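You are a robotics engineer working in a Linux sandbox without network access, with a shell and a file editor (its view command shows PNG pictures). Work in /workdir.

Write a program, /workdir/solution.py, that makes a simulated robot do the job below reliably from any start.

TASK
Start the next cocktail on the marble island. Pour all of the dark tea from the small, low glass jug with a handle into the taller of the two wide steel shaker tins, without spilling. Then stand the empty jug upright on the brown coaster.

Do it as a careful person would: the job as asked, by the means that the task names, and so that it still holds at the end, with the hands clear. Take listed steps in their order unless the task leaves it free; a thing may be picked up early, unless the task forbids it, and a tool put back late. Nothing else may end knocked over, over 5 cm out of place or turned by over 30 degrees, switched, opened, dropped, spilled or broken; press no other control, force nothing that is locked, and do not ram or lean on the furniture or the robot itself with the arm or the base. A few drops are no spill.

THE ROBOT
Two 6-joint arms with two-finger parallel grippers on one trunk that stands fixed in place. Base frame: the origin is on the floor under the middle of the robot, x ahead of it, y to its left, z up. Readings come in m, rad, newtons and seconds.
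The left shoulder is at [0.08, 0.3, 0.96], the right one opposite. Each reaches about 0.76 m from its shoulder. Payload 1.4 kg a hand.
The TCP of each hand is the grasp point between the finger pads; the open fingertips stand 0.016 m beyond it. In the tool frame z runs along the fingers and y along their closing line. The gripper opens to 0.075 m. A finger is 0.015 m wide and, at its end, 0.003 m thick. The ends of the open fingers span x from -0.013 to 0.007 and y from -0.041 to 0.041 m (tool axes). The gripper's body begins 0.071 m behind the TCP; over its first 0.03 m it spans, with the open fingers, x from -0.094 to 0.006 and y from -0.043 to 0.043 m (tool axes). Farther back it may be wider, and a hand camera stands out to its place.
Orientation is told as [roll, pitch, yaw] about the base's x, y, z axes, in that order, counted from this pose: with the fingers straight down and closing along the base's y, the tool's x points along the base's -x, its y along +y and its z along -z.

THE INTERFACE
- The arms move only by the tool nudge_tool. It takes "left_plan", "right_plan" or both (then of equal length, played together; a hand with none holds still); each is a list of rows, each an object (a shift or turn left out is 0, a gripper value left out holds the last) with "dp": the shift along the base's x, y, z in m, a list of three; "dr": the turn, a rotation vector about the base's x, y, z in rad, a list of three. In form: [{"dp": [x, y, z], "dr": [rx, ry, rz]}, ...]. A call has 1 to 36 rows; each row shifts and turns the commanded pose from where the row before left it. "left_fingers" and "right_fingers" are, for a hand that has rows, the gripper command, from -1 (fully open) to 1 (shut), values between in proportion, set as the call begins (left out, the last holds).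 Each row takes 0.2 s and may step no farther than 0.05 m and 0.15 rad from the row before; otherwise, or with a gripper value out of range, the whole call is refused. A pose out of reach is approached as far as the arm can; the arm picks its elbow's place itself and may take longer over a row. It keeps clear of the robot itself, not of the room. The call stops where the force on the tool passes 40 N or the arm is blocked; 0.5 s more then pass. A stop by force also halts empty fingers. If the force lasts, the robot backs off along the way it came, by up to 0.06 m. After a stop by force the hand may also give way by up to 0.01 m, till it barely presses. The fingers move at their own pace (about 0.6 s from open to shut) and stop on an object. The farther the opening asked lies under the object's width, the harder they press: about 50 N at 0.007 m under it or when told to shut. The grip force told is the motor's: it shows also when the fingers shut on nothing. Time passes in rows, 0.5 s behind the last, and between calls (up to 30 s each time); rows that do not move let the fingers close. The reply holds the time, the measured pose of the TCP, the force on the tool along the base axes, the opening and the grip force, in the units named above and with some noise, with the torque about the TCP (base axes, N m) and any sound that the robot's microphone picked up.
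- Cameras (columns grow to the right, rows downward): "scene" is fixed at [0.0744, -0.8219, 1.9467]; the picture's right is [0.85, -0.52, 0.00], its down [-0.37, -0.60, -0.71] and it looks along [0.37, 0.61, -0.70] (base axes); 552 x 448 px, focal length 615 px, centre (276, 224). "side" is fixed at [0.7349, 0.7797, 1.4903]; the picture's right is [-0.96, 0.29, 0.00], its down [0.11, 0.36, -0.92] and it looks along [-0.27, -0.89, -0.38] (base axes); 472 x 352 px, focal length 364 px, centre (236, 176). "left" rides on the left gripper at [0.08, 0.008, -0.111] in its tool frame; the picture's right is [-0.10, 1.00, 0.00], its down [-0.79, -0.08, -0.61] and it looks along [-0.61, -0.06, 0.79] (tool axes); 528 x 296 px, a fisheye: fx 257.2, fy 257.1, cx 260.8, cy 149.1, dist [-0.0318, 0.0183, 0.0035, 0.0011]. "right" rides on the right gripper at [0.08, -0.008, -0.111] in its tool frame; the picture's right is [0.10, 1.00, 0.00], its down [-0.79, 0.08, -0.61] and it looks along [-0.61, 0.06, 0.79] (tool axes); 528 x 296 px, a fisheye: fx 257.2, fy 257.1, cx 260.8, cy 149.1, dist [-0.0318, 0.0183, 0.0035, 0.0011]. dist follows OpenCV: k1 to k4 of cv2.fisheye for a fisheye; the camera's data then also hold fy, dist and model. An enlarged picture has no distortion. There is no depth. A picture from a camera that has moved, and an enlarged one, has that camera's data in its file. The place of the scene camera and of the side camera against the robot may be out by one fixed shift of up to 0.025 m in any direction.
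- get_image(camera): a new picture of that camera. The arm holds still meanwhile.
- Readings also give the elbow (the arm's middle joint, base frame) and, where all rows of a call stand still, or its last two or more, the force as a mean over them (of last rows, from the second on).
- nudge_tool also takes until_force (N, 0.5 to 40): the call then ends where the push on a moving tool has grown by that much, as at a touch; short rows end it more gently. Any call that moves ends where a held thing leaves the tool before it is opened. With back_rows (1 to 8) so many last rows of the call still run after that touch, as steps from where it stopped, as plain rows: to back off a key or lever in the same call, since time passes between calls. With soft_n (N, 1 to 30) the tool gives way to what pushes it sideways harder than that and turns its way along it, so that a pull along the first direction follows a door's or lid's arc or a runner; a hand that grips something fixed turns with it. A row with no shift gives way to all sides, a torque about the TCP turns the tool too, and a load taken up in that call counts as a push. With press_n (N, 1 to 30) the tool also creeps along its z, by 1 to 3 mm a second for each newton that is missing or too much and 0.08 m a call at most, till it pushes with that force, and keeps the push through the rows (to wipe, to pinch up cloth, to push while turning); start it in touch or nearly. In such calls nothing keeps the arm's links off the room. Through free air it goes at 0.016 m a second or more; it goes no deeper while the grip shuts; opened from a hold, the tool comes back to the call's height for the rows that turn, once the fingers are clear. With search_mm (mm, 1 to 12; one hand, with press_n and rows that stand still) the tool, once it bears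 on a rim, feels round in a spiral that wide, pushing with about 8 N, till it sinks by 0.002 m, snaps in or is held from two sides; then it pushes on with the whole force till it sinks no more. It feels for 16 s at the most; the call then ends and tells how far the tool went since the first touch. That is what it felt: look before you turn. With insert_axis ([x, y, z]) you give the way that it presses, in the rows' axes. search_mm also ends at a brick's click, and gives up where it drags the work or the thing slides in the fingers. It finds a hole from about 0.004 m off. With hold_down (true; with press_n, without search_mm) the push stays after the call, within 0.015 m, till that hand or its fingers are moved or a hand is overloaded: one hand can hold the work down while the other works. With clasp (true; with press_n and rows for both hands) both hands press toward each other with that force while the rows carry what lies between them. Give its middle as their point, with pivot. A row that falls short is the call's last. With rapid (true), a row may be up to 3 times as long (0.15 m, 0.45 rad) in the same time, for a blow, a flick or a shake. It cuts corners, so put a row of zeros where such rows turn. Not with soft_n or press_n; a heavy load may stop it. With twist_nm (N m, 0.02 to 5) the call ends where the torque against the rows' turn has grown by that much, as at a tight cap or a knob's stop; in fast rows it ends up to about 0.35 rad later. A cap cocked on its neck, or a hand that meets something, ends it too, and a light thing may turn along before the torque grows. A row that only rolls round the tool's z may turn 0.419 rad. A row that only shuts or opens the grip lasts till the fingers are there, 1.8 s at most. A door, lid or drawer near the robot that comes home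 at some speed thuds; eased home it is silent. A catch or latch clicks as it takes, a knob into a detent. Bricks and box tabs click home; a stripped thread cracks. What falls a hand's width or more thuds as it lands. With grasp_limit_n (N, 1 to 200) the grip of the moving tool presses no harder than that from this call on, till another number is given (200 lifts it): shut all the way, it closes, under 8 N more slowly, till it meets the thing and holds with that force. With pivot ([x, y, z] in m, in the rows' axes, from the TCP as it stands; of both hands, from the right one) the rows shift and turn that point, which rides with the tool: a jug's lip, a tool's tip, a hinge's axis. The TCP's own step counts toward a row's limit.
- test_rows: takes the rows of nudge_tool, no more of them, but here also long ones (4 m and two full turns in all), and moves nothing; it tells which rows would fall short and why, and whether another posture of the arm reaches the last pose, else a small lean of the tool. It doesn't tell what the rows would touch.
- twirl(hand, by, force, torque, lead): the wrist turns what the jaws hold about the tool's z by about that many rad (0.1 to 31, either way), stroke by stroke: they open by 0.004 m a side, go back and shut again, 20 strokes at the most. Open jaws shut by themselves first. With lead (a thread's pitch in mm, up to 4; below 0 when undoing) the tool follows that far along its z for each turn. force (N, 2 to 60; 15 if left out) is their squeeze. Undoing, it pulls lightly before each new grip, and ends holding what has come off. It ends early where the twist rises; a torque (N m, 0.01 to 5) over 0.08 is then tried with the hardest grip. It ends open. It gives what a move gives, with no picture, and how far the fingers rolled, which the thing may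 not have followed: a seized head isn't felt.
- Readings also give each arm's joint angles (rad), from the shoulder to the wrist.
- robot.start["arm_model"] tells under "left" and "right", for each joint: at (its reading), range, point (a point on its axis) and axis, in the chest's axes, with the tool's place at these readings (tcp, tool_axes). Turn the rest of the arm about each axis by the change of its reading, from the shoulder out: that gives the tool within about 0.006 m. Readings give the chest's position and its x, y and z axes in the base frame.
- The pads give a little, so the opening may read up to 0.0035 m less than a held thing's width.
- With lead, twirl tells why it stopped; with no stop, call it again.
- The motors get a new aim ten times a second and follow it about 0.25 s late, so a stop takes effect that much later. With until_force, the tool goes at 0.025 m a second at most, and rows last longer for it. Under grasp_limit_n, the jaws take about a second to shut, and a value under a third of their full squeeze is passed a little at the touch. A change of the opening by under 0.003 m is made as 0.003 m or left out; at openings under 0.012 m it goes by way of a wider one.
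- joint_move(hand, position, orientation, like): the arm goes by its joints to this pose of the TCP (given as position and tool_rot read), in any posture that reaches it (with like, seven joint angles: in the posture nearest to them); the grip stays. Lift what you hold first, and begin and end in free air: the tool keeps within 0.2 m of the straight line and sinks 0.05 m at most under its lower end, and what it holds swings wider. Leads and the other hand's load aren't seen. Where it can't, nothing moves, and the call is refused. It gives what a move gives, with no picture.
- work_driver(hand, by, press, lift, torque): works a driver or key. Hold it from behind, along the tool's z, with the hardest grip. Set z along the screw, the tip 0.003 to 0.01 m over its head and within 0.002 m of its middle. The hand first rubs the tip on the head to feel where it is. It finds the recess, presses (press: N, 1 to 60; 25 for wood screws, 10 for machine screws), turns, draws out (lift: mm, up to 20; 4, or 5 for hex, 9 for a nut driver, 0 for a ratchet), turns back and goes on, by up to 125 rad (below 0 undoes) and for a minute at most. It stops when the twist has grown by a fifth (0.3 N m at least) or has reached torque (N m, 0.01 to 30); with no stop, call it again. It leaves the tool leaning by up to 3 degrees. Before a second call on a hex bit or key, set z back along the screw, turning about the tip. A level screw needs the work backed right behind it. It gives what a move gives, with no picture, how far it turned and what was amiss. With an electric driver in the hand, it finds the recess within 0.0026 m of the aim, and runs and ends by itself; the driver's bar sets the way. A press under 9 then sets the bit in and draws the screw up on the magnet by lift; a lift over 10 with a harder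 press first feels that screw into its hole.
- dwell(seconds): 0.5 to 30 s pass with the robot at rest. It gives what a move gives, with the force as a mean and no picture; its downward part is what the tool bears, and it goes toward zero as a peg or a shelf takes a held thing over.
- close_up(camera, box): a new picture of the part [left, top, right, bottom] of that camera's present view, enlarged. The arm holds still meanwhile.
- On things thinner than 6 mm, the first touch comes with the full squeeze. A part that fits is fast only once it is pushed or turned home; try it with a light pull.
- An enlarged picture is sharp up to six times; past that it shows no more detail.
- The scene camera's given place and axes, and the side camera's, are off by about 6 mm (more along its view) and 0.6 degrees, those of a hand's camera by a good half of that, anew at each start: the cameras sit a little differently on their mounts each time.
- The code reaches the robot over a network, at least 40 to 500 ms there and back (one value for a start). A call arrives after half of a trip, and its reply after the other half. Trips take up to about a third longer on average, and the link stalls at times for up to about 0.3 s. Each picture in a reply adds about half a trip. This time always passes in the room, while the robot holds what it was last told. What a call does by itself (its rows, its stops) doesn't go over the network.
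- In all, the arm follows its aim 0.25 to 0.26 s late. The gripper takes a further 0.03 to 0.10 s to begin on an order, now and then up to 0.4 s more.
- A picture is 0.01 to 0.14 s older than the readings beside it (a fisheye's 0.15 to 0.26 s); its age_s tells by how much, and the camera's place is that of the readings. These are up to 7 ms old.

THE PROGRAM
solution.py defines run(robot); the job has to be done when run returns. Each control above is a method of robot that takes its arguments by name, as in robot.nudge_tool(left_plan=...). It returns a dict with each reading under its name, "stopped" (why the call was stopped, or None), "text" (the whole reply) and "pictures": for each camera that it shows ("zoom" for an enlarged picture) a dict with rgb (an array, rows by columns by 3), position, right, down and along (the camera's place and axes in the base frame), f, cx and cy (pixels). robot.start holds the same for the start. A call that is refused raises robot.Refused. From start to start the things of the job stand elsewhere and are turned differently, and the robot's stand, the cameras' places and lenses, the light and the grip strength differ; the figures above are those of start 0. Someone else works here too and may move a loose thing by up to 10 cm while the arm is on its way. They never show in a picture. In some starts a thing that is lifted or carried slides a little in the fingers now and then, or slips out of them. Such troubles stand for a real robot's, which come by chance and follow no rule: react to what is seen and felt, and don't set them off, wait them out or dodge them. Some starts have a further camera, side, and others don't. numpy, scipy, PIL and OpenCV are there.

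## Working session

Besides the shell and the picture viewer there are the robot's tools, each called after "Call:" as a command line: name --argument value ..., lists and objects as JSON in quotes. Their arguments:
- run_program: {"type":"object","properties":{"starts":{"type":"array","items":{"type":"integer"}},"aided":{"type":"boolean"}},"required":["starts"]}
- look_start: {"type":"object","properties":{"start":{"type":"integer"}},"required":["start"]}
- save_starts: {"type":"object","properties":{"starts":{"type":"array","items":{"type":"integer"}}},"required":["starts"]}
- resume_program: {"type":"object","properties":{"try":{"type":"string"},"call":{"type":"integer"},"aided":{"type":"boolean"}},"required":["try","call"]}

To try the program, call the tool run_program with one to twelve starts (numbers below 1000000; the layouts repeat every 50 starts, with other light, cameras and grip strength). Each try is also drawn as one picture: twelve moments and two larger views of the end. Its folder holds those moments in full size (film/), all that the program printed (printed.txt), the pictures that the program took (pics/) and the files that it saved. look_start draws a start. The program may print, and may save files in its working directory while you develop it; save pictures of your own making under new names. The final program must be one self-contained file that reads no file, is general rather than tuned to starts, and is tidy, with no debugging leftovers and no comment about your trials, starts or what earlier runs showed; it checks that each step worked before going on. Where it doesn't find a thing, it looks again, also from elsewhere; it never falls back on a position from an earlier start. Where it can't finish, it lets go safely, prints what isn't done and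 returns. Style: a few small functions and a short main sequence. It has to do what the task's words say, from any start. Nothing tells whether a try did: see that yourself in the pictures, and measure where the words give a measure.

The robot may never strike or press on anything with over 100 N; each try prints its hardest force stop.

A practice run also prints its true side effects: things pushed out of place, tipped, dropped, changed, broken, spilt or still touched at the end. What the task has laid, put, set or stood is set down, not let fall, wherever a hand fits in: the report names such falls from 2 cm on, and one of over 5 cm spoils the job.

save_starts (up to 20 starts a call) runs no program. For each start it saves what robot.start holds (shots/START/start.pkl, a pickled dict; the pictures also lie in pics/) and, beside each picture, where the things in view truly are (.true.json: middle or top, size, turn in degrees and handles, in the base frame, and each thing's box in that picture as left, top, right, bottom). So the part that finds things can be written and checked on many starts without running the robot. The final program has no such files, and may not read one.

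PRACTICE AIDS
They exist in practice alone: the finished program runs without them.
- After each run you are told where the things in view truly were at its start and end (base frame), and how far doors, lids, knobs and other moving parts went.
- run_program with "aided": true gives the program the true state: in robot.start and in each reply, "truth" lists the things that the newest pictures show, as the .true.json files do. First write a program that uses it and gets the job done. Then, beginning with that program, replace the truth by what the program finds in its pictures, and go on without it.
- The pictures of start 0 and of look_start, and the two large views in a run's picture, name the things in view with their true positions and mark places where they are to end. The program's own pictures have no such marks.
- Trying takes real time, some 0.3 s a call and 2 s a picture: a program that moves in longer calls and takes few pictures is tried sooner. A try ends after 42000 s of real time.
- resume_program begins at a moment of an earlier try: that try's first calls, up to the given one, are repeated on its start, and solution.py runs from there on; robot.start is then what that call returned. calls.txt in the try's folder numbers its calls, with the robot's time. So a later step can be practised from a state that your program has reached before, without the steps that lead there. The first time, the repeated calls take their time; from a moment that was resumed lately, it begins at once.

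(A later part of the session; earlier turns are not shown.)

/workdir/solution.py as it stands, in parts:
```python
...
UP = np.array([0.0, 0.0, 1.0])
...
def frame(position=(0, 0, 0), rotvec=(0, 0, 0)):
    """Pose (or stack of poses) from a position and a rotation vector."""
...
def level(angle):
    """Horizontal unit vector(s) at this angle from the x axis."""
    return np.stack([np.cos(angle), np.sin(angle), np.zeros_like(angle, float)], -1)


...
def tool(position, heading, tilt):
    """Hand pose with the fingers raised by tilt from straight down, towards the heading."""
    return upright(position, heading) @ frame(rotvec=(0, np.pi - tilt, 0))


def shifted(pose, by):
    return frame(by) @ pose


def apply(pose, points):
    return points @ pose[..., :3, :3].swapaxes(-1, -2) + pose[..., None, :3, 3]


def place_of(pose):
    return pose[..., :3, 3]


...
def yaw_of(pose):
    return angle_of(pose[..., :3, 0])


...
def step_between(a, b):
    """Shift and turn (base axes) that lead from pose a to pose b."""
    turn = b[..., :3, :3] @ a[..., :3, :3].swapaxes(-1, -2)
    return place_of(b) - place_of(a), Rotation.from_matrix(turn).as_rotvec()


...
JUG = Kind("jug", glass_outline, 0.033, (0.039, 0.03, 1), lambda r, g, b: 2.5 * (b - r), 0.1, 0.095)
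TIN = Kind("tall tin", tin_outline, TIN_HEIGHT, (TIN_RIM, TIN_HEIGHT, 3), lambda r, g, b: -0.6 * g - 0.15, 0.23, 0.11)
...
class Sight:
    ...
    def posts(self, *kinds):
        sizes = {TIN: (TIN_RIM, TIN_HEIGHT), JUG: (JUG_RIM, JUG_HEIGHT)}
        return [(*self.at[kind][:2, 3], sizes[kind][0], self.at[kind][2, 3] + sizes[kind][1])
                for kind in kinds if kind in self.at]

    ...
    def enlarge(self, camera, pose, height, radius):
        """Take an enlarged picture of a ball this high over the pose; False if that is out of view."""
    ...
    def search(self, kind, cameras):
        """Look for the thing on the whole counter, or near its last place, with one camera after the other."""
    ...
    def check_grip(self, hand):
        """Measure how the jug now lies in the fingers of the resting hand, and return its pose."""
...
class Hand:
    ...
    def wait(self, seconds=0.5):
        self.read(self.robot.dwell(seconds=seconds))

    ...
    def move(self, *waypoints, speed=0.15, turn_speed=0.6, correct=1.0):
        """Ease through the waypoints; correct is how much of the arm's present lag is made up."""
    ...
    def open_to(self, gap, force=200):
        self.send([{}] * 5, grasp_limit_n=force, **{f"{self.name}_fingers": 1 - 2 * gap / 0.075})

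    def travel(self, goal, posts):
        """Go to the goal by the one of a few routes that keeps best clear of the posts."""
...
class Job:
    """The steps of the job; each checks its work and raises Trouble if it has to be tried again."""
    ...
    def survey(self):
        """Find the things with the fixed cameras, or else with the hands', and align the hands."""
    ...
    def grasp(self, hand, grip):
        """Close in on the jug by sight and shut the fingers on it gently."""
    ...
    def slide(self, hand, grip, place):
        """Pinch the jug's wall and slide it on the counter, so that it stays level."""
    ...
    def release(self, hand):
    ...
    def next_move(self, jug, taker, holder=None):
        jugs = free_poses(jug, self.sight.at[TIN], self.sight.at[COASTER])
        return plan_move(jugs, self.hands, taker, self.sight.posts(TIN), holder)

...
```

```bash
cd /workdir; python brief.py '017_*'
```

```text
== 017_start2
#3 scene jug s20 q0.12  g[13,-23,-12] t[12,-2,-12] y-1 | #4 left jug s25 q0.17  g[-5,-13,40] t[0,-8,41] y0 | take right W 46 off [-2,-10,-3] | miss [5,-3,5] 6 | slid 163.0 -> 165.0 wanted 125 | take right W 71 off [3,-6,-9] | miss [4,-1,4] 6 | slid 165.0 -> 150.0 wanted 127 | take right W 57 off [3,-6,-8] | miss [3,-3,6] 6 | STOP right  ["row 1: the arm can't take that pose from this posture; short by 0.0 m and 0.052 rad)"] [0.57,0. | slid 150.0 -> 163.0 wanted 120 | take right W 68 off [0,-2,-8] | miss [4,-2,3] 6 | slid 163.0 -> 153.0 wanted 125 | take right W 60 off [2,-6,-8] | miss [4,-2,4] 6 | slid 153.0 -> 149.0 wanted 122 | take right W 52 off [0,-3,-7] | miss [4,-2,4] 6 | slid 149.0 -> 145.0 wanted 119 | PRINT Trouble while pouring the tea into the tall tin: the jug's handle could not be brought within reach. | let_go | take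 right W 55 off [0,-3,-7] | miss [3,-3,2] 7 | slid 145.0 -> 147.0 wanted 122 | take right W 57 off [-1,-3,-7] | miss [3,-5,0] 7 | slid 147.0 -> 153.0 wanted 124 | take right W 61 off [-1,-2,-7] | miss [4,-2,4] 6 | slid 153.0 -> 145.0 wanted 123 | take right W 27 off [2,-5,-8] | miss [3,3,2] 7 | STOP right  ["row 1: the arm can't take that pose from this posture; short by 0.0 m and 0.052 rad)"] [0.51,0. | slid 145.0 -> 90.0 wanted 122 | take right W 46 off [-5,1,-7] | miss [2,-2,0] 6 | slid 90.0 -> 54.0 wanted 38 | take right H 34 off [7,-5,-7] | miss [0,-2,-1] 6 | g4t.20 | g3t.31 | #80 scene tall tin s20 q0.22 REJECT g[0,0,-3] t[5,5,-3] yNone | stage 18 [0,5,-9] lag [2,0,4] | g0t.17 | stage 27 [2,4,-20] lag [4,0,-10] | g2t.11 | stage 67 [7,4,-8] lag [7,-1,-2] | g0t.09 | stage 88 [3,7,7] lag [3,1,10] | g2t.02 | stage 119 [2,7,22] lag [0,0,19] | g0t-.03 | land | g0t.02 | down [-12,-2,1] | put off by [6,4,3] | #96 right coaster s13 q0.18  g[-2,-2,2] t[5,3,2] yNone | final [5,5,6]
== 017_start3
#6 right jug s25 q0.15  g[21,5,40] t[17,11,40] y-2 | take right H 32 off [-14,0,-24] | miss [-1,0,0] 6 | g7t.16 | g2t.14 | stage 15 [-1,8,-5] lag [-4,1,-3] | g2t.31 | #17 right tall tin s8 q0.22  g[-1,-2,0] t[-4,1,0] yNone | stage 24 [7,10,-20] lag [5,2,-10] | g2t.18 | #19 right tall tin s8 q0.22  g[-7,-2,1] t[-10,0,1] yNone | stage 64 [14,14,-10] lag [6,2,3] | g-2t.07 | stage 83 [10,7,1] lag [4,-1,8] | g-2t.01 | stage 115 [10,8,11] lag [1,0,13] | g1t-.04 | land | down [-7,-5,-2,0] | put off by [7,6,-1] | take left H 88 off [4,7,10] | miss [1,-2,1] 6 | g0t.00 | g-3t-.01 | down [-7,-3,-3,0] | put off by [13,-2,6] | final [8,-3,6]
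== 017_start38
#4 left jug s25 q0.2  g[-5,2,-39] t[-22,16,-39] y0 | take right W 43 off [-11,6,-16] | #9 right jug s8 q0.13  g[0,1,-9] t[-18,16,-9] y-2 | miss [1,-4,2] 7 | slid -171.0 -> -88.0 wanted -97 | take left W 48 off [-2,5,24] | miss [5,0,-1] 6 | slid -88.0 -> -19.0 wanted 2 | take right H 18 off [-5,3,-13] | miss [1,-2,-6] 7 | g-9t.26 | #24 right tall tin s13 q0.2  g[0,0,10] t[-16,13,10] yNone | g-9t.13 | #27 right tall tin s8 q0.09 REJECT g[5,2,-5] t[-12,16,-5] yNone | stage 26 [-2,9,-17] lag [-2,0,7] | g-30t.12 | measure right tall tin out of view | measure right tall tin out of view | measure right tall tin out of view | measure right tall tin out of view | measure right tall tin out of view | measure right tall tin out of view | measure right tall tin out of view | measure right tall tin out of view | PRINT Trouble while pouring the tea into the tall tin: the right hand lost sight of the tall tin. | let_go | STOP right  ["row 3: the arm can't take that pose from this posture; short by 0.008 m and 0.017 rad)"] [0.81, | STOP right  ["row 3: the arm can't take that pose from this posture; short by 0.009 m and 0.017 rad)"] [0.81, | STOP right  ["row 3: the arm can't take that pose from this posture; short by 0.008 m and 0.017 rad)"] [0.81, | down [-24,-12,-6,-1,-39,-1] | put off by [-11,-9,6] | STOP right  ['row 6: joint 4 at its end (1 is at the shoulder); short by 0.01 m and 0.0 rad)'] [0.99,0.81,0. | take left H 114 off [-23,16,6] | #40 left jug s13 q0.22  g[-1,11,-29] t[-10,25,-28] y-1 | miss [1,-1,1] 6 | g-2t.16 | down [-9,-2,0] | put off by [2,-5,8] | take right H 91 off [-11,5,-18] | miss [2,2,1] 7 | g4t.14 | g0t.40 | #55 right tall tin s8 q0.22  g[4,4,-2] t[-12,17,-2] yNone | stage 18 [-8,4,-4] lag [-3,-1,0] | g-1t.23 | #57 right tall tin s8 q0.22  g[-2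,-2,2] t[-18,12,2] yNone | stage 26 [6,9,-19] lag [4,1,-9] | g4t.22 | stage 65 [11,9,-20] lag [5,0,-6] | g4t.09 | stage 86 [9,8,2] lag [4,0,8] | g2t-.01 | stage 117 [1,8,13] lag [-1,2,14] | g4t-.03 | land | #66 right coaster s13 q0.19  g[-9,8,4] t[-18,22,4] yNone | g2t.03 | down [-9,-9,-3,0] | put off by [3,4,-6] | #69 right coaster s13 q0.18  g[7,3,-3] t[-2,17,-3] yNone | final [-5,-2,6]
== 017_start7
take left W 51 off [23,-20,10] | miss [4,-1,0] 6 | slid -90.0 -> -14.0 wanted -1 | take right H 25 off [17,-6,19] | miss [0,1,2] 9 | g3t.21 | #17 scene tall tin s20 q0.2 REJECT g[-1,-1,5] t[-27,103,5] yNone | g2t.12 | #21 scene tall tin s20 q0.14 REJECT g[-41,-16,56] t[61,18,56] yNone | #23 right tall tin s8 q0.19  g[-6,-2,7] t[4,-12,7] yNone | stage 27 [-5,-6,-3] lag [-3,0,0] | g1t.10 | #25 right tall tin s8 q0.22  g[1,1,-2] t[11,-9,-2] yNone | stage 37 [-5,-7,-7] lag [4,1,-11] | g-2t.08 | stage 79 [-11,-8,16] lag [6,1,10] | g0t.01 | stage 99 [-14,-6,17] lag [0,0,14] | g2t.00 | #31 right tall tin s8 q0.22  g[4,2,-3] t[14,-8,-3] yNone | stage 128 [-10,-6,9] lag [4,1,7] | g1t-.03 | land | down [-2,-2,1] | put off by [6,7,12] | #35 scene jug s20 q0.11  g[44,-54,9] t[158,-11,9] y-74 | #38 scene jug s20 q0.12  g[45,-54,7] t[159,-10,7] y-73 | take left W -51 off [9,-21,6] | #40 left jug s13 q0.09 REJECT g[-9,-24,9] t[155,-31,9] y-72 | #41 scene jug s50 q0.18  g[61,-59,21] t[225,-66,21] y124 | #42 left jug s25 q0.12  g[-41,-31,45] t[199,-89,45] y124 | PRINT Trouble while standing the jug on the coaster: the left arm has no clear way. | let_go | land | #44 scene jug s50 q0.19  g[-17,-9,22] t[224,-67,22] y124 | #47 scene jug s20 q0.11  g[45,-55,8] t[159,-11,8] y-70 | take left W -40 off [50,9,-37] | #49 left jug s13 q0.07 REJECT g[-16,-10,3] t[148,-18,3] y-67 | #50 scene jug s50 q0.18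  g[60,-59,22] t[224,-67,22] y124 | #51 left jug s25 q0.12  g[2,-2,-6] t[243,-60,-5] y122 | PRINT Trouble while standing the jug on the coaster: the left arm has no clear way. | let_go | land | #53 scene jug s50 q0.19  g[-18,-10,23] t[222,-68,23] y124 | #56 scene jug s50 q0.18  g[-12,-6,17] t[228,-65,17] y124 | take left W -128 off [46,11,-30] | PRINT Trouble while standing the jug on the coaster: the left arm has no clear way. | let_go | land | #59 scene jug s20 q0.11  g[45,-55,8] t[159,-11,8] y-70 | #62 scene jug s20 q0.11  g[45,-55,8] t[159,-11,8] y-101 | take left W -42 off [46,11,-30] | #64 left jug s13 q0.08 REJECT g[-10,-11,6] t[154,-19,6] y-102 | #65 scene jug s50 q0.18  g[63,-57,18] t[227,-65,19] y123 | #66 left jug s25 q0.12  g[-1,0,1] t[240,-58,2] y120 | PRINT Trouble while standing the jug on the coaster: the left arm has no clear way. | let_go | land | #68 scene jug s20 q0.12  g[44,-55,8] t[158,-11,9] y-10 | #71 scene jug s20 q0.1  g[45,-54,7] t[159,-10,7] y-72 | take left W -43 off [45,11,-33] | #73 left jug s13 q0.07 REJECT g[-26,-2,9] t[138,-9,9] y-69 | #74 scene jug s50 q0.18  g[61,-59,20] t[225,-66,20] y125 | #75 left jug s25 q0.12  g[-19,17,67] t[222,-41,67] y124 | PRINT Trouble while standing the jug on the coaster: the left arm has no clear way. | let_go | land | #77 scene jug s20 q0.11  g[44,-55,8] t[158,-11,8] y-72 | #80 scene jug s20 q0.12  g[43,-55,9] t[157,-11,9] y-12 | take left H -28 off [64,-5,-100] | #82 left jug s13 q0.04 REJECT g[-5,-2,24] t[158,-9,25] y-10 | #83 scene jug s50 q0.18  g[57,-61,25] t[221,-68,26] y124 | #84 left jug s25 q0.14  g[19,-10,-72] t[259,-69,-72] y127 | PRINT Trouble while standing the jug on the coaster: the left arm has no clear way. | let_go | land | #86 scene jug s20 q0.11  g[43,-55,9] t[157,-11,9] y-75 | #89 scene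 jug s50 q0.18  g[57,-61,25] t[221,-68,25] y124 | take left W -124 off [45,5,-25] | PRINT Trouble while standing the jug on the coaster: the left arm has no clear way. | let_go | land | #92 scene jug s20 q0.11  g[44,-55,8] t[158,-11,9] y-71 | #95 scene jug s50 q0.18  g[60,-59,22] t[224,-67,22] y124 | take left W -124 off [45,5,-25] | PRINT Trouble while standing the jug on the coaster: the left arm has no clear way. | let_go | land | #98 scene jug s20 q0.11  g[43,-55,9] t[157,-11,9] y-73 | #101 scene jug s20 q0.11  g[44,-55,8] t[158,-11,9] y-70 | take left W -39 off [45,5,-25] | #103 left jug s13 q0.06 REJECT g[1,10,-12] t[165,2,-12] y-69 | #104 scene jug s50 q0.18  g[60,-59,21] t[224,-66,21] y125 | #105 left jug s25 q0.12  g[46,-39,-85] t[286,-97,-85] y125 | PRINT Trouble while standing the jug on the coaster: the left arm has no clear way. | let_go | land | #107 scene jug s50 q0.18  g[-16,-9,21] t[224,-67,21] y124 | #110 scene jug s20 q0.13  g[41,-56,11] t[155,-13,12] y-9 | take left H -18 off [45,5,-25] | #112 left jug s13 q0.09 REJECT g[-36,-2,13] t[127,-10,13] y-7 | #113 scene jug s50 q0.18  g[58,-61,24] t[221,-68,25] y125 | #114 left jug s25 q0.11  g[22,-8,-20] t[262,-67,-20] y123 | PRINT Trouble while standing the jug on the coaster: the left arm has no clear way. | let_go | PRINT Not done: standing the jug on the coaster | final [67,-219,0]
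```

```bash
cd /workdir; sed -n 20,75p runs/017_start38/text.txt | cut -c1-170; cat runs/017_start38/calls.txt | sed -n 88,125p | cut -c1-150
```

```text
 45    72 take left W 48 off [-2, 5, 24]
 48    81   #13 left jug s13 q0.23  -guess [14, -16, 11] -true [3, -1, 11] yaw-1 tilt5
 50    81   #14 scene tall tin s20 q0.34  -guess [0, -3, 2] -true [-17, 12, 2] 
 53    88   #15 left jug s8 q0.14  -guess [2, 4, -1] -true [-9, 19, -1] yaw-1 tilt5
 56    96   miss [5, 0, -1] 6
 62   112   slid -88.0 -> -19.0 wanted 2
 62   112 survey
 65   116   #16 scene tall tin s20 q0.34  -guess [1, -2, 1] -true [-16, 13, 1] 
 67   116   #17 scene jug s20 q0.23  -guess [-1, -3, -1] -true [-8, 15, -1] yaw-2 tilt1
 69   116   #18 scene coaster s20 q0.28  -guess [1, 3, -1] -true [-12, 16, -1] 
 69   116 take right H 18 off [-5, 3, -13]
 72   125   #19 right jug s13 q0.22  -guess [5, 3, -3] -true [-4, 17, -2] yaw-2 tilt6
 74   125   #20 scene tall tin s20 q0.34  -guess [-2, -1, 2] -true [-17, 12, 2] 
 77   132   #21 right jug s8 q0.18  -guess [0, -6, -2] -true [-9, 8, -2] yaw-3 tilt6
 80   140   miss [1, -2, -6] 7
 84   146   #22 grip q0.17 [2, -5, 7] rot [-0.0, -9.0, -1.0] gap 0.0066 true tilt 24 z 0.903 tea 0.26
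 88   153   #23 scene tall tin s20 q0.34  -guess [-2, -1, 1] -true [-17, 12, 1] 
 90   155   #24 right tall tin s13 q0.20  -guess [0, 0, 10] -true [-16, 13, 10] 
 91   155   #25 grip q0.16 [0, -5, 7] rot [0.0, -9.0, -1.0] gap 0.0066 true tilt 6 z 1.122 tea 0.13
 94   162   #26 scene tall tin s20 q0.32  -guess [-1, 0, 1] -true [-16, 13, 1] 
 96   164   #27 right tall tin s8 q0.09 REJECT -guess [5, 2, -5] -true [-12, 16, -5] 
 96   164    stage 26 [-2, 9, -17] lag [-2, 0, 7]
100   170   #28 grip q0.15 [1, -5, 7] rot [1.0, -30.0, -1.0] gap 0.0065 true tilt 32 z 1.068 tea 0.12
103   172   #29 scene tall tin s20 q0.34  -guess [-2, -1, 2] -true [-17, 12, 2] 
104   175   measure right tall tin out of view
106   175   #30 scene tall tin s20 q0.34  -guess [-2, -1, 1] -true [-17, 12, 1] 
107   177   measure right tall tin out of view
110   178   #31 scene tall tin s20 q0.34  -guess [-2, -1, 1] -true [-17, 12, 1] 
111   180   measure right tall tin out of view
113   180   #32 scene tall tin s20 q0.34  -guess [-2, -1, 2] -true [-17, 12, 2] 
114   182   measure right tall tin out of view
117   183   #33 scene tall tin s20 q0.34  -guess [-2, -1, 1] -true [-17, 12, 1] 
118   185   measure right tall tin out of view
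120   185   #34 scene tall tin s20 q0.34  -guess [-2, -1, 2] -true [-17, 12, 2] 
121   187   measure right tall tin out of view
124   189   #35 scene tall tin s20 q0.34  -guess [-2, -1, 3] -true [-17, 12, 3] 
125   191   measure right tall tin out of view
127   191   #36 scene tall tin s20 q0.35  -guess [-2, -1, 2] -true [-17, 12, 2] 
128   193   measure right tall tin out of view
128   193 PRINT Trouble while pouring the tea into the tall tin: the right hand lost sight of the tall tin.
128   193 let_go
128   193 put right [561, 5, 915] -22
131   200   STOP right  ["row 3: the arm can't take that pose from this posture; short by 0.008 m and 0.017 rad)"] [0.81, 0.89, 0.0, 0.36, 1.34, 2.45, 0.9]
132   201   STOP right  ["row 3: the arm can't take that pose from this posture; short by 0.009 m and 0.017 rad)"] [0.81, 0.91, 0.0, 0.34, 1.35, 2.44, 0.91]
133   202   STOP right  ["row 3: the arm can't take that pose from this posture; short by 0.008 m and 0.017 rad)"] [0.81, 0.95, 0.0, 0.3, 1.38, 2.44, 0.93]
140   213   down [-24, -12, -6, -1, -39, -1]
143   220   put off by [-11, -9, 6]
146   227   STOP right  ['row 6: joint 4 at its end (1 is at the shoulder); short by 0.01 m and 0.0 rad)'] [0.99, 0.81, 0.0, 0.47, 1.5, 2.54, 1.22]
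147   231 pour
147   231 survey
149   231   #37 scene tall tin s20 q0.35  -guess [-2, -1, 2] -true [-17, 12, 2] 
151   231   #38 scene jug s20 q0.21  -guess [5, 9, 0] -true [-9, 13, 0] yaw-2 tilt0
153   231   #39 scene coaster s20 q0.27  -guess [2, 6, -3] -true [-11, 19, -3] 
153   231 take left H 114 off [-23, 16, 6]
156   240   #40 left jug s13 q0.22  -guess [-1, 11, -29] -true [-10, 25, -28] yaw-1 tilt4
158   240   #41 scene tall tin s20 q0.35  -guess [-2, -1, 2] -true [-17, 12, 2] 
88 152.9 s close_up
89 154.7 s dwell
90 154.8 s close_up
91 155.7 s close_up
92 161.5 s nudge_tool
93 161.6 s get_image
94 161.9 s close_up
95 163.6 s dwell
96 163.7 s close_up
97 166.2 s nudge_tool
98 168.4 s nudge_tool
99 169.6 s dwell
100 169.7 s close_up
101 172.5 s nudge_tool
102 172.7 s get_image
103 172.9 s close_up
104 174.6 s dwell
105 174.7 s get_image
106 174.9 s close_up
107 176.7 s dwell
108 178.0 s nudge_tool
109 178.1 s get_image
110 178.3 s close_up
111 180.0 s dwell
112 180.1 s get_image
113 180.3 s close_up
114 182.0 s dwell
115 183.2 s nudge_tool
116 183.3 s get_image
117 183.5 s close_up
118 185.3 s dwell
119 185.4 s get_image
120 185.6 s close_up
121 187.4 s dwell
122 188.6 s nudge_tool
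123 188.7 s get_image
124 188.9 s close_up
125 190.6 s dwell
```

View /workdir/runs/017_start38/film.png

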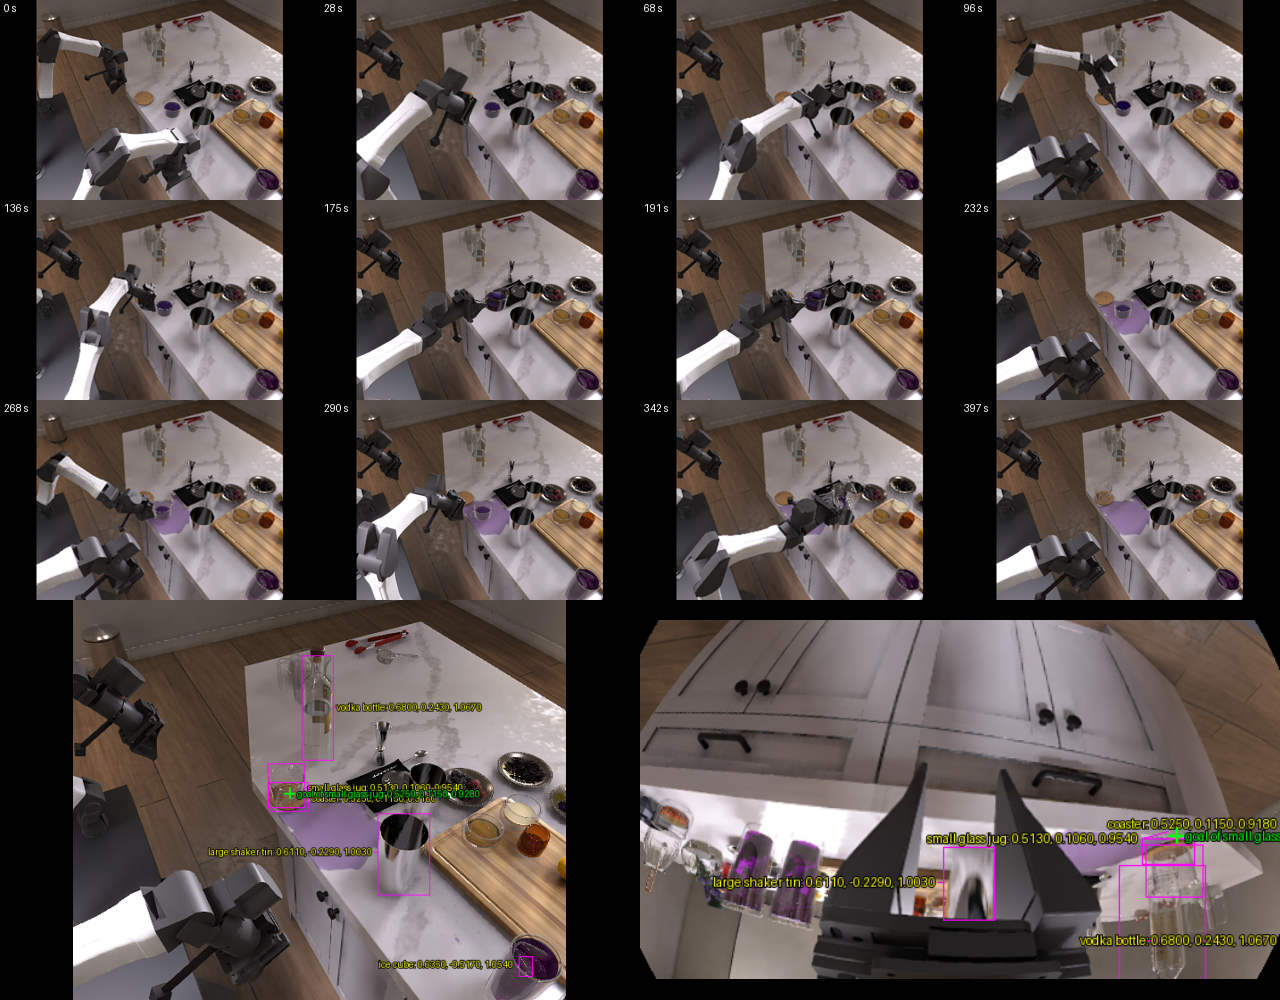

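```bash
cd /workdir; export OMP_NUM_THREADS=1 OPENBLAS_NUM_THREADS=1; cat show.py; python show.py 017_start38:21,22,25,28
```

```text
exec(open('dv.py').read())
T=[]
for a in sys.argv[1:]:
    run,ids=a.split(':'); L=entries(run)
    for i in ids.split(','):
        e=L[int(i)]; T.append(tile(e['z'],OUTL[e['kind']],e['fit'],f"{run[4:]} #{i} {e['camera']} q{e['q']:.2f}",340))
mont(T,min(4,len(T)),'v/m.png')
```

View /workdir/v/m.png

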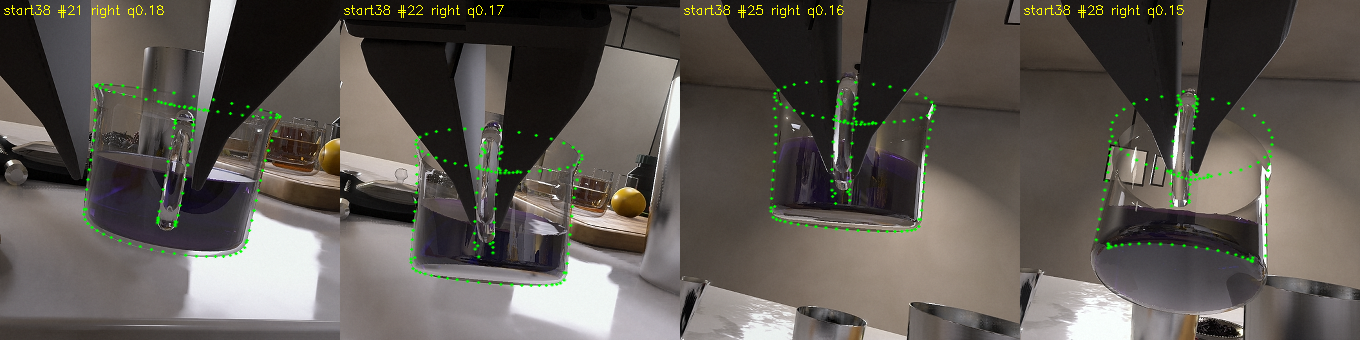

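```bash
cd /workdir; cat > exp1.py <<'E'

# ---- experiment: grip placements
def run(robot):
    TR={}; LASTR={}
    class R:
        Refused=robot.Refused; start=robot.start
        def __getattr__(s,n):
            def f(**k):
                r=getattr(robot,n)(**k); LASTR.update(r)
                for t in r.get('truth') or []: TR[t['name']]=t
                return r
            return f
    rb=R(); job=Job(rb); G=globals(); sight=job.sight; right,left=job.right,job.left
    for _ in range(3):
        job.survey(); hand,grip,goal=job.next_move(sight.at[JUG],right)
        if goal is None: break
        job.slide(hand,grip,goal)
    jug=sight.at[JUG]; h=yaw_of(jug)-np.pi/2
    left.open_to(0.075)
    left.travel(tool(apply(jug,np.array([-0.05,0.12,0.075]))[0],max(h,-1.2),np.radians(45)),sight.posts(TIN,JUG))
    def side(name):
        sight.enlarge('left',right.pose,0.0,0.07); cv2.imwrite(name+'.png',sight.picture['rgb'][...,::-1]); return TR['small glass jug']['tilt']
    for k,(x,z,t) in enumerate(VAR):
        G['HANDLE_GRIP']=g=tool((x/1000,0,z/1000),0.0,np.radians(t)); G['GRIP_TILT']=np.radians(t)
        try:
            sight.search(JUG,sight.fixed)
            job.grasp(right,g); g4=right.gap; miss=(1000*(place_of(np.linalg.inv(job.origin)@right.pose)-place_of(g))).round()
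            right.open_to(0); right.grip=np.linalg.inv(job.origin)@right.pose; f=LASTR['right_finger_force']
            t0=side(f'a{k}')
            right.move(shifted(right.pose,0.045*UP),speed=0.05); right.wait(); t1=side(f'b{k}')
            p=right.aim; right.move(p@frame(rotvec=-0.3*p[0,:3]*0+p[:3,:3].T@(0.3*level(yaw_of(job.origin)))),p,turn_speed=0.3,correct=0); right.wait(2); t2=side(f'c{k}')
            sight.check_grip(right)
            print(k,(x,z,t),'miss',miss,'gap',g4,right.gap,'F',f,'tilt',t0,t1,t2,'fit',np.degrees(step_between(g,right.grip)[1]).round(),(1000*place_of(right.grip)).round())
            job.release(right)
        except Trouble as e:
            print(k,e); job.release(right)
VAR=[(-59,29,52),(-59,23,52),(-59,35,52),(-65,29,52),(-54,29,52),(-65,23,52),(-65,35,52),(-59,44,60)]
E
cat src/[a-e]_*.py exp1.py > solution.py; python -c "import solution"
```

```text
(no output)
```

Call:
run_program --starts '[3,38]' --aided true

```text
start 3: the program ran to its end; ended at 418 s after 254 calls; force stops 0; side effects: none; picture: runs/018_start3/film.png
truly, at the start (base frame, m): small glass jug middle [0.554, -0.018, 0.948], turned 43.0 degrees; large shaker tin middle [0.567, -0.2, 1.003], turned 87.0 degrees; coaster middle [0.55, 0.249, 0.918], turned -46.0 degrees; vodka bottle middle [0.68, 0.293, 1.067], turned 82.0 degrees; tall cocktail glass middle [0.65, -0.473, 0.994], turned 90.0 degrees; tall cocktail glass middle [0.646, -0.572, 0.994], turned 90.0 degrees; long bar spoon middle [0.807, 0.123, 0.921], turned -175.0 degrees; wooden cork stopper middle [0.68, 0.293, 1.219], turned 82.0 degrees; steel jigger middle [0.814, 0.172, 0.976], turned 90.0 degrees; black napkin middle [0.778, 0.076, 0.917], its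 own corners [[0.871, 0.01, 0.916], [0.872, 0.016, 0.917], [0.864, 0.014, 0.918], [0.864, 0.016, 0.919]], 26% lying open
truly, at the end (base frame, m): small glass jug middle [0.595, -0.007, 0.948], turned 38.0 degrees; large shaker tin middle [0.567, -0.2, 1.003], turned 87.0 degrees; coaster middle [0.55, 0.249, 0.918], turned -46.0 degrees; small shaker tin middle [0.796, -0.037, 0.977], turned 90.0 degrees; black napkin middle [0.778, 0.076, 0.917], its own corners [[0.871, 0.01, 0.916], [0.872, 0.016, 0.917], [0.864, 0.014, 0.918], [0.864, 0.016, 0.919]], 26% lying open; long bar spoon middle [0.807, 0.123, 0.921], turned -175.0 degrees; wide glass lid middle [0.809, 0.066, 0.935], turned 90.0 degrees; vodka bottle middle [0.68, 0.293, 1.067], turned 82.0 degrees; island barware drawer middle [0.748, -0.025, 0.763], slid to 0.0 (shut 0.0, open 0.4); sugar syrup cup middle [0.841, -0.194, 0.965], turned 90.0 degrees; steel jigger middle [0.814, 0.172, 0.976], turned 90.0 degrees; blueberry middle [0.902, -0.028, 0.932], turned 165.0 degrees; wooden cork stopper middle [0.68, 0.293, 1.219], turned 82.0 degrees; tall cocktail glass middle [0.65, -0.473, 0.994], turned 90.0 degrees; blueberry middle [0.918, -0.005, 0.929], turned 53.0 degrees; blueberry middle [0.922, -0.041, 0.93], turned 149.0 degrees
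truly, parts that move: island barware drawer slides from 0 (shut) to 400 (open) mm: 0 at the start, 0 to 0 on the way, 0 at the end
0 (-59, 29, 52) miss [-1.  2. -1.] gap 0.007 0.007 F 6.2 tilt 0 23 26 fit [-0. -7. -2.] [-63.   1.  39.]
1 (-59, 23, 52) miss [-0.  1. -1.] gap 0.0065 0.0065 F 51.8 tilt 0 4 5 fit [ 0.  8. -0.] [-61.   1.  24.]
2 (-59, 35, 52) miss [1. 1. 1.] gap 0.006 0.006 F 18.7 tilt 0 5 6 fit [ 0.  5. -0.] [-62.   0.  40.]
3 (-65, 29, 52) miss [2. 0. 1.] gap 0.0065 0.0065 F 34.4 tilt 0 8 10 fit [ 0.  2. -0.] [-63.   1.  31.]
4 (-54, 29, 52) miss [-0.  0.  1.] gap 0.006 0.006 F 58.6 tilt 0 4 5 fit [-0.  7. -0.] [-61.   0.  33.]
5 (-65, 23, 52) miss [2. 0. 2.] gap 0.0065 0.0065 F 45.1 tilt 0 4 6 fit [0. 7. 0.] [-62.   1.  28.]
6 (-65, 35, 52) miss [1. 0. 1.] gap 0.006 0.006 F 19.1 tilt 0 5 9 fit [-0.  4.  0.] [-63.   0.  40.]
7 (-59, 44, 60) miss [ 0.  1. -0.] gap 0.0063 0.0063 F 32.3 tilt 0 5 9 fit [-0.  4.  0.] [-62.   0.  46.]

start 38: the program crashed; ended at 90 s after 55 calls; force stops 0; side effects: tea jug is still touched; picture: runs/018_start38/film.png
truly, at the start (base frame, m): small glass jug middle [0.617, -0.036, 0.948], turned -171.0 degrees; large shaker tin middle [0.611, -0.229, 1.003], turned -22.0 degrees; coaster middle [0.525, 0.115, 0.918], turned -105.0 degrees; vodka bottle middle [0.68, 0.243, 1.067], turned 82.0 degrees; tall cocktail glass middle [0.65, -0.523, 0.994], turned 90.0 degrees; ice cube middle [0.635, -0.517, 1.054], turned 71.0 degrees; ice cube middle [0.665, -0.514, 1.055], turned -56.0 degrees; tall cocktail glass middle [0.646, -0.622, 0.994], turned 90.0 degrees; island barware drawer middle [0.748, -0.075, 0.763], slid to 0.0 (shut 0.0, open 0.4); wooden cork stopper middle [0.68, 0.243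, 1.219], turned 82.0 degrees; long bar spoon middle [0.807, 0.073, 0.921], turned -175.0 degrees; measuring jug middle [0.78, 0.51, 0.987], turned 150.0 degrees
truly, at the end (base frame, m): small glass jug middle [0.578, 0.008, 0.948], turned -98.0 degrees; large shaker tin middle [0.611, -0.229, 1.003], turned -22.0 degrees; coaster middle [0.525, 0.115, 0.918], turned -105.0 degrees; long bar spoon middle [0.807, 0.073, 0.921], turned -175.0 degrees; black napkin middle [0.778, 0.026, 0.917], its own corners [[0.871, -0.04, 0.916], [0.872, -0.034, 0.917], [0.864, -0.036, 0.918], [0.864, -0.034, 0.919]], 26% lying open; vodka bottle middle [0.68, 0.243, 1.067], turned 82.0 degrees; wide glass lid middle [0.809, 0.016, 0.935], turned 90.0 degrees; steel jigger middle [0.814, 0.122, 0.976], turned 90.0 degrees; small shaker tin middle [0.796, -0.087, 0.977], turned 90.0 degrees; island barware drawer middle [0.748, -0.075, 0.763], slid to 0.0 (shut 0.0, open 0.4); wooden cork stopper middle [0.68, 0.243, 1.219], turned 82.0 degrees; blueberry middle [0.902, -0.078, 0.932], turned 165.0 degrees; blueberry middle [0.903, -0.091, 0.929], turned -41.0 degrees; blueberry middle [0.918, -0.055, 0.929], turned 53.0 degrees; blueberry middle [0.913, -0.101, 0.927], turned 85.0 degrees; blueberry middle [0.922, -0.091, 0.93], turned 149.0 degrees
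truly, parts that move: island barware drawer slides from 0 (shut) to 400 (open) mm: 0 at the start, 0 to 0 on the way, 0 at the end
Traceback (most recent call last):
  File "solution.py", line 966, in run
    job.slide(hand,grip,goal)
    ~~~~~~~~~^^^^^^^^^^^^^^^^
  File "solution.py", line 798, in slide
    self.grasp(hand, grip)
    ~~~~~~~~~~^^^^^^^^^^^^
  File "solution.py", line 791, in grasp
    raise Trouble("the fingers did not get to the jug")
<run_path>.Trouble: the fingers did not get to the jug
```

```bash
cd /workdir; sed -n 28,45p runs/018_start3/calls.txt | tr '\n' ';'; python - <<'E'
import cv2,numpy as np
rows=[]
for p in 'ab':
    rows.append(np.hstack([cv2.resize(cv2.imread(f'runs/018_start3/{p}{k}.png'),(330,330)) for k in (0,1,4,7)]))
cv2.imwrite('v/m.png',np.vstack(rows))
E
```

```text
28 49.2 s dwell;29 49.4 s close_up;30 51.0 s get_image;31 51.4 s close_up;32 54.6 s nudge_tool;33 55.9 s dwell;34 56.1 s close_up;35 59.4 s nudge_tool;36 62.8 s nudge_tool;37 64.5 s nudge_tool;38 64.8 s close_up;39 67.1 s nudge_tool;40 68.3 s dwell;41 68.5 s close_up;42 72.5 s nudge_tool;43 75.2 s dwell;44 75.5 s close_up;45 75.9 s close_up;
```

View /workdir/v/m.png

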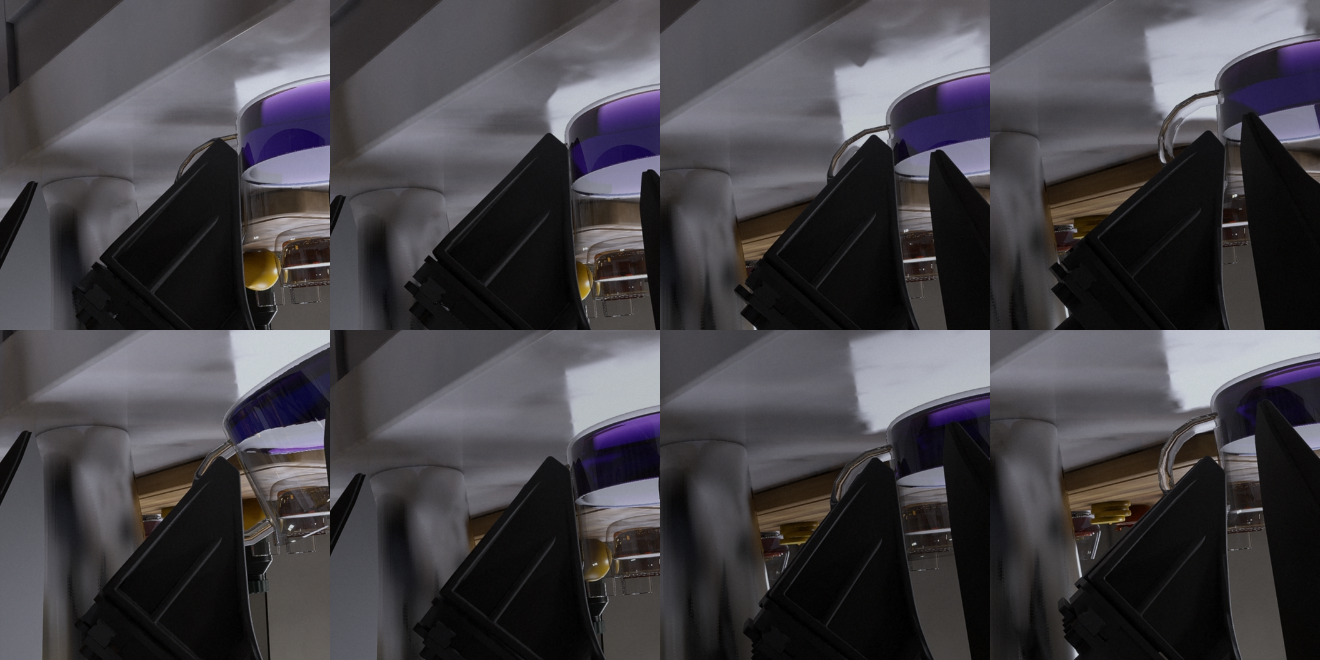

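```bash
cd /workdir; cat > solution.py <<'E'
def run(robot):
    def p(tag,r): print(tag,round(r['time_s'],1),r['right_finger_gap'],r['right_finger_force'],end=' | ')
    def cmd(n,f,lim): 
        k={} if lim is None else dict(grasp_limit_n=lim)
        if f is not None: k['right_fingers']=f
        p(f'cmd{n},{f},{lim}',robot.nudge_tool(right_plan=[{}]*n,**k))
    def d(n):
        for _ in range(n): p('d',robot.dwell(seconds=0.5))
        print()
    p('start',robot.start)
    cmd(5,1,200); d(4)
    for _ in range(3):
        cmd(5,0.5,200); cmd(5,1,4); cmd(5,1,200); d(2)
    for _ in range(2):
        cmd(5,0.5,200); cmd(5,1,4); cmd(10,1,200); d(1)
    cmd(5,0.5,200); cmd(5,1,4); cmd(1,1,200); d(2)
    cmd(5,0.5,200); cmd(5,1,4); cmd(5,1,20); d(2)
    cmd(5,1,3); d(2)
E
```

```text
(no output)
```

Call:
resume_program --try "018_start3" --call 36

```text
start 3: the program ran to its end; ended at 134 s after 41 calls; force stops 0; side effects: tea jug is still touched; picture: runs/019_start3/film.png
truly, at the start (base frame, m): small glass jug middle [0.554, -0.018, 0.948], turned 43.0 degrees; large shaker tin middle [0.567, -0.2, 1.003], turned 87.0 degrees; coaster middle [0.55, 0.249, 0.918], turned -46.0 degrees; vodka bottle middle [0.68, 0.293, 1.067], turned 82.0 degrees; tall cocktail glass middle [0.65, -0.473, 0.994], turned 90.0 degrees; tall cocktail glass middle [0.646, -0.572, 0.994], turned 90.0 degrees; long bar spoon middle [0.807, 0.123, 0.921], turned -175.0 degrees; wooden cork stopper middle [0.68, 0.293, 1.219], turned 82.0 degrees; steel jigger middle [0.814, 0.172, 0.976], turned 90.0 degrees; black napkin middle [0.778, 0.076, 0.917], its own corners [[0.871, 0.01, 0.916], [0.872, 0.016, 0.917], [0.864, 0.014, 0.918], [0.864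, 0.016, 0.919]], 26% lying open
truly, at the end (base frame, m): small glass jug middle [0.562, -0.013, 0.948], turned 43.0 degrees; large shaker tin middle [0.567, -0.2, 1.003], turned 87.0 degrees; coaster middle [0.55, 0.249, 0.918], turned -46.0 degrees; small shaker tin middle [0.796, -0.037, 0.977], turned 90.0 degrees; black napkin middle [0.778, 0.076, 0.917], its own corners [[0.871, 0.01, 0.916], [0.872, 0.016, 0.917], [0.864, 0.014, 0.918], [0.864, 0.016, 0.919]], 26% lying open; island barware drawer middle [0.748, -0.025, 0.763], slid to 0.0 (shut 0.0, open 0.4); long bar spoon middle [0.807, 0.123, 0.921], turned -175.0 degrees; wide glass lid middle [0.809, 0.066, 0.935], turned 90.0 degrees; sugar syrup cup middle [0.841, -0.194, 0.965], turned 90.0 degrees; steel jigger middle [0.814, 0.172, 0.976], turned 90.0 degrees; vodka bottle middle [0.68, 0.293, 1.067], turned 82.0 degrees; blueberry middle [0.902, -0.028, 0.932], turned 165.0 degrees; blueberry middle [0.918, -0.005, 0.929], turned 53.0 degrees; blueberry middle [0.922, -0.041, 0.93], turned 149.0 degrees; raspberry middle [0.932, -0.053, 0.929], turned -148.0 degrees; raspberry middle [0.937, -0.068, 0.93], turned 28.0 degrees
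truly, parts that move: island barware drawer slides from 0 (shut) to 400 (open) mm: 0 at the start, 0 to 0 on the way, 0 at the end
start 62.8 0.007 5.6 | cmd5,1,200 64.5 0.007 6.1 | d 65.8 0.007 6.1 | d 67.0 0.007 5.8 | d 68.2 0.007 6.7 | d 69.5 0.007 6.2 | 
cmd5,0.5,200 71.4 0.019 0.0 | cmd5,1,4 73.9 0.0065 38.1 | cmd5,1,200 75.7 0.0065 38.1 | d 76.9 0.0065 37.5 | d 78.2 0.0065 37.4 | 
cmd5,0.5,200 80.1 0.0185 0.1 | cmd5,1,4 82.6 0.006 47.6 | cmd5,1,200 84.4 0.006 58.3 | d 85.6 0.006 57.6 | d 86.8 0.006 57.7 | 
cmd5,0.5,200 88.8 0.019 0.1 | cmd5,1,4 91.3 0.006 7.7 | cmd5,1,200 93.0 0.0053 58.1 | d 94.3 0.0053 58.0 | d 95.5 0.0053 58.1 | 
cmd5,0.5,200 97.5 0.0182 0.0 | cmd5,1,4 100.0 0.006 8.0 | cmd10,1,200 102.7 0.0053 58.0 | d 104.0 0.0053 58.1 | 
cmd5,0.5,200 105.9 0.0182 0.1 | cmd5,1,4 108.5 0.0057 8.5 | cmd10,1,200 111.2 0.0053 58.3 | d 112.4 0.0053 57.9 | 
cmd5,0.5,200 114.4 0.0182 0.1 | cmd5,1,4 116.9 0.006 7.8 | cmd1,1,200 118.3 0.0053 58.2 | d 119.6 0.0053 58.5 | d 120.8 0.0053 57.3 | 
cmd5,0.5,200 122.7 0.0182 0.0 | cmd5,1,4 125.3 0.006 8.7 | cmd5,1,20 127.0 0.0057 16.6 | d 128.3 0.0057 16.4 | d 129.5 0.0057 16.6 | 
cmd5,1,3 131.2 0.006 7.0 | d 132.5 0.006 7.5 | d 133.7 0.006 7.2 |
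```

```bash
cd /workdir; sed -n 1,32p runs/017_start2/text.txt | cut -c1-150; cat t23.py; ls runs/017_start2/pics | head -70 | tr '\n' ' '
```

```text
  0     0 pour
  0     0 survey
  4     5   #0 scene tall tin s20 q0.36  -guess [1, -1, -1] -true [4, 6, -1] 
  6     5   #1 scene jug s20 q0.22  -guess [-1, 0, -2] -true [4, 5, -2] yaw-1 tilt0
  8     5   #2 scene coaster s20 q0.37  -guess [4, -3, -6] -true [11, 3, -6] 
 13    14   #3 scene jug s20 q0.12  -guess [13, -23, -12] -true [12, -2, -12] yaw-1 tilt0
 14    14   #4 left jug s25 q0.17  -guess [-5, -13, 40] -true [0, -8, 41] yaw0 tilt1
 20    26   #5 scene jug s20 q0.21  -guess [1, 0, -2] -true [4, 5, -2] yaw-1 tilt0
 21    26   #6 right jug s25 q0.23  -guess [2, 9, 5] -true [5, 15, 5] yaw-4 tilt4
 22    32 take right W 46 off [-2, -10, -3]
 25    37   #7 right jug s13 q0.21  -guess [-4, -2, 4] -true [-1, 4, 4] yaw-1 tilt2
 27    37   #8 scene tall tin s20 q0.35  -guess [-1, 2, 1] -true [2, 9, 1] 
 30    43   #9 right jug s8 q0.15  -guess [-1, 0, -1] -true [2, 6, -1] yaw-0 tilt2
 32    50   miss [5, -3, 5] 6
 38    63   slid 163.0 -> 165.0 wanted 125
 38    63 survey
 41    67   #10 scene tall tin s20 q0.35  -guess [-1, 2, 1] -true [2, 9, 1] 
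 43    67   #11 scene jug s20 q0.20  -guess [3, 0, -2] -true [4, 5, -1] yaw-1 tilt1
 45    67   #12 scene coaster s20 q0.35  -guess [3, -3, -5] -true [10, 3, -5] 
 45    67 take right W 71 off [3, -6, -9]
 48    75   #13 right jug s13 q0.21  -guess [2, 3, -3] -true [5, 9, -2] yaw-2 tilt2
 50    75   #14 scene tall tin s20 q0.35  -guess [1, -1, -1] -true [4, 6, -1] 
 54    82   #15 right jug s8 q0.16  -guess [-2, -1, -1] -true [2, 5, 0] yaw-0 tilt2
 58    91   miss [4, -1, 4] 6
 64   103   slid 165.0 -> 150.0 wanted 127
 64   103 survey
 67   107   #16 scene tall tin s20 q0.35  -guess [2, -2, -2] -true [5, 5, -2] 
 69   107   #17 scene jug s20 q0.20  -guess [2, -1, -2] -true [5, 6, -2] yaw0 tilt0
 71   107   #18 scene coaster s20 q0.37  -guess [4, -3, -5] -true [11, 3, -5] 
 71   107 take right W 57 off [3, -6, -8]
 74   115   #19 right jug s13 q0.21  -guess [2, 2, -2] -true [5, 8, -1] yaw-1 tilt4
 76   115   #20 scene tall tin s20 q0.35  -guess [-1, 1, 1] -true [2, 8, 1] 
exec(open('dv.py').read())
run=sys.argv[1]; c=np.array(eval(sys.argv[2])); T=[]
fs=sorted(glob.glob(f'runs/{run}/pics/*_scene.png')); keep=[]
last=-9
for f in fs:
    n=int(f.split('/')[-1][:3])
    if n-last>6: keep.append(f)
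    last=n
for f in keep:
    J=json.load(open(f[:-3]+'json')); J={k:np.array(v) if isinstance(v,list) else v for k,v in J.items()}
    u,v=project(J,c); im=cv2.imread(f); r=55; u,v=int(u),int(v); im=cv2.resize(im[max(v-r,0):v+r,max(u-r,0):u+r],(220,220),interpolation=cv2.INTER_CUBIC)
    cv2.putText(im,f.split('/')[-1][:3],(3,14),0,0.5,(0,255,255),1); T.append(im)
sel=eval(sys.argv[3]) if len(sys.argv)>3 else slice(None)
mont(T[sel],6,sys.argv[4] if len(sys.argv)>4 else 'v/m.png'); print(len(T))
000_left.json 000_left.png 000_right.json 000_right.png 000_scene.json 000_scene.png 000_side.json 000_side.png 004_scene.json 004_scene.png 005_zoom.json 005_zoom.png 006_scene.json 006_scene.png 007_zoom.json 007_zoom.png 008_scene.json 008_scene.png 009_zoom.json 009_zoom.png 014_scene.json 014_scene.png 015_zoom.json 015_zoom.png 016_zoom.json 016_zoom.png 023_scene.json 023_scene.png 024_zoom.json 024_zoom.png 025_zoom.json 025_zoom.png 031_zoom.json 031_zoom.png 032_scene.json 032_scene.png 033_zoom.json 033_zoom.png 036_zoom.json 036_zoom.png 047_scene.json 047_scene.png 049_scene.json 049_scene.png 050_zoom.json 050_zoom.png 051_scene.json 051_scene.png 052_zoom.json 052_zoom.png 053_scene.json 053_scene.png 054_zoom.json 054_zoom.png 058_zoom.json 058_zoom.png 059_scene.json 059_scene.png 060_zoom.json 060_zoom.png 065_zoom.json 065_zoom.png 078_scene.json 078_scene.png 080_scene.json 080_scene.png 081_zoom.json 081_zoom.png 082_scene.json 082_scene.png 
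```

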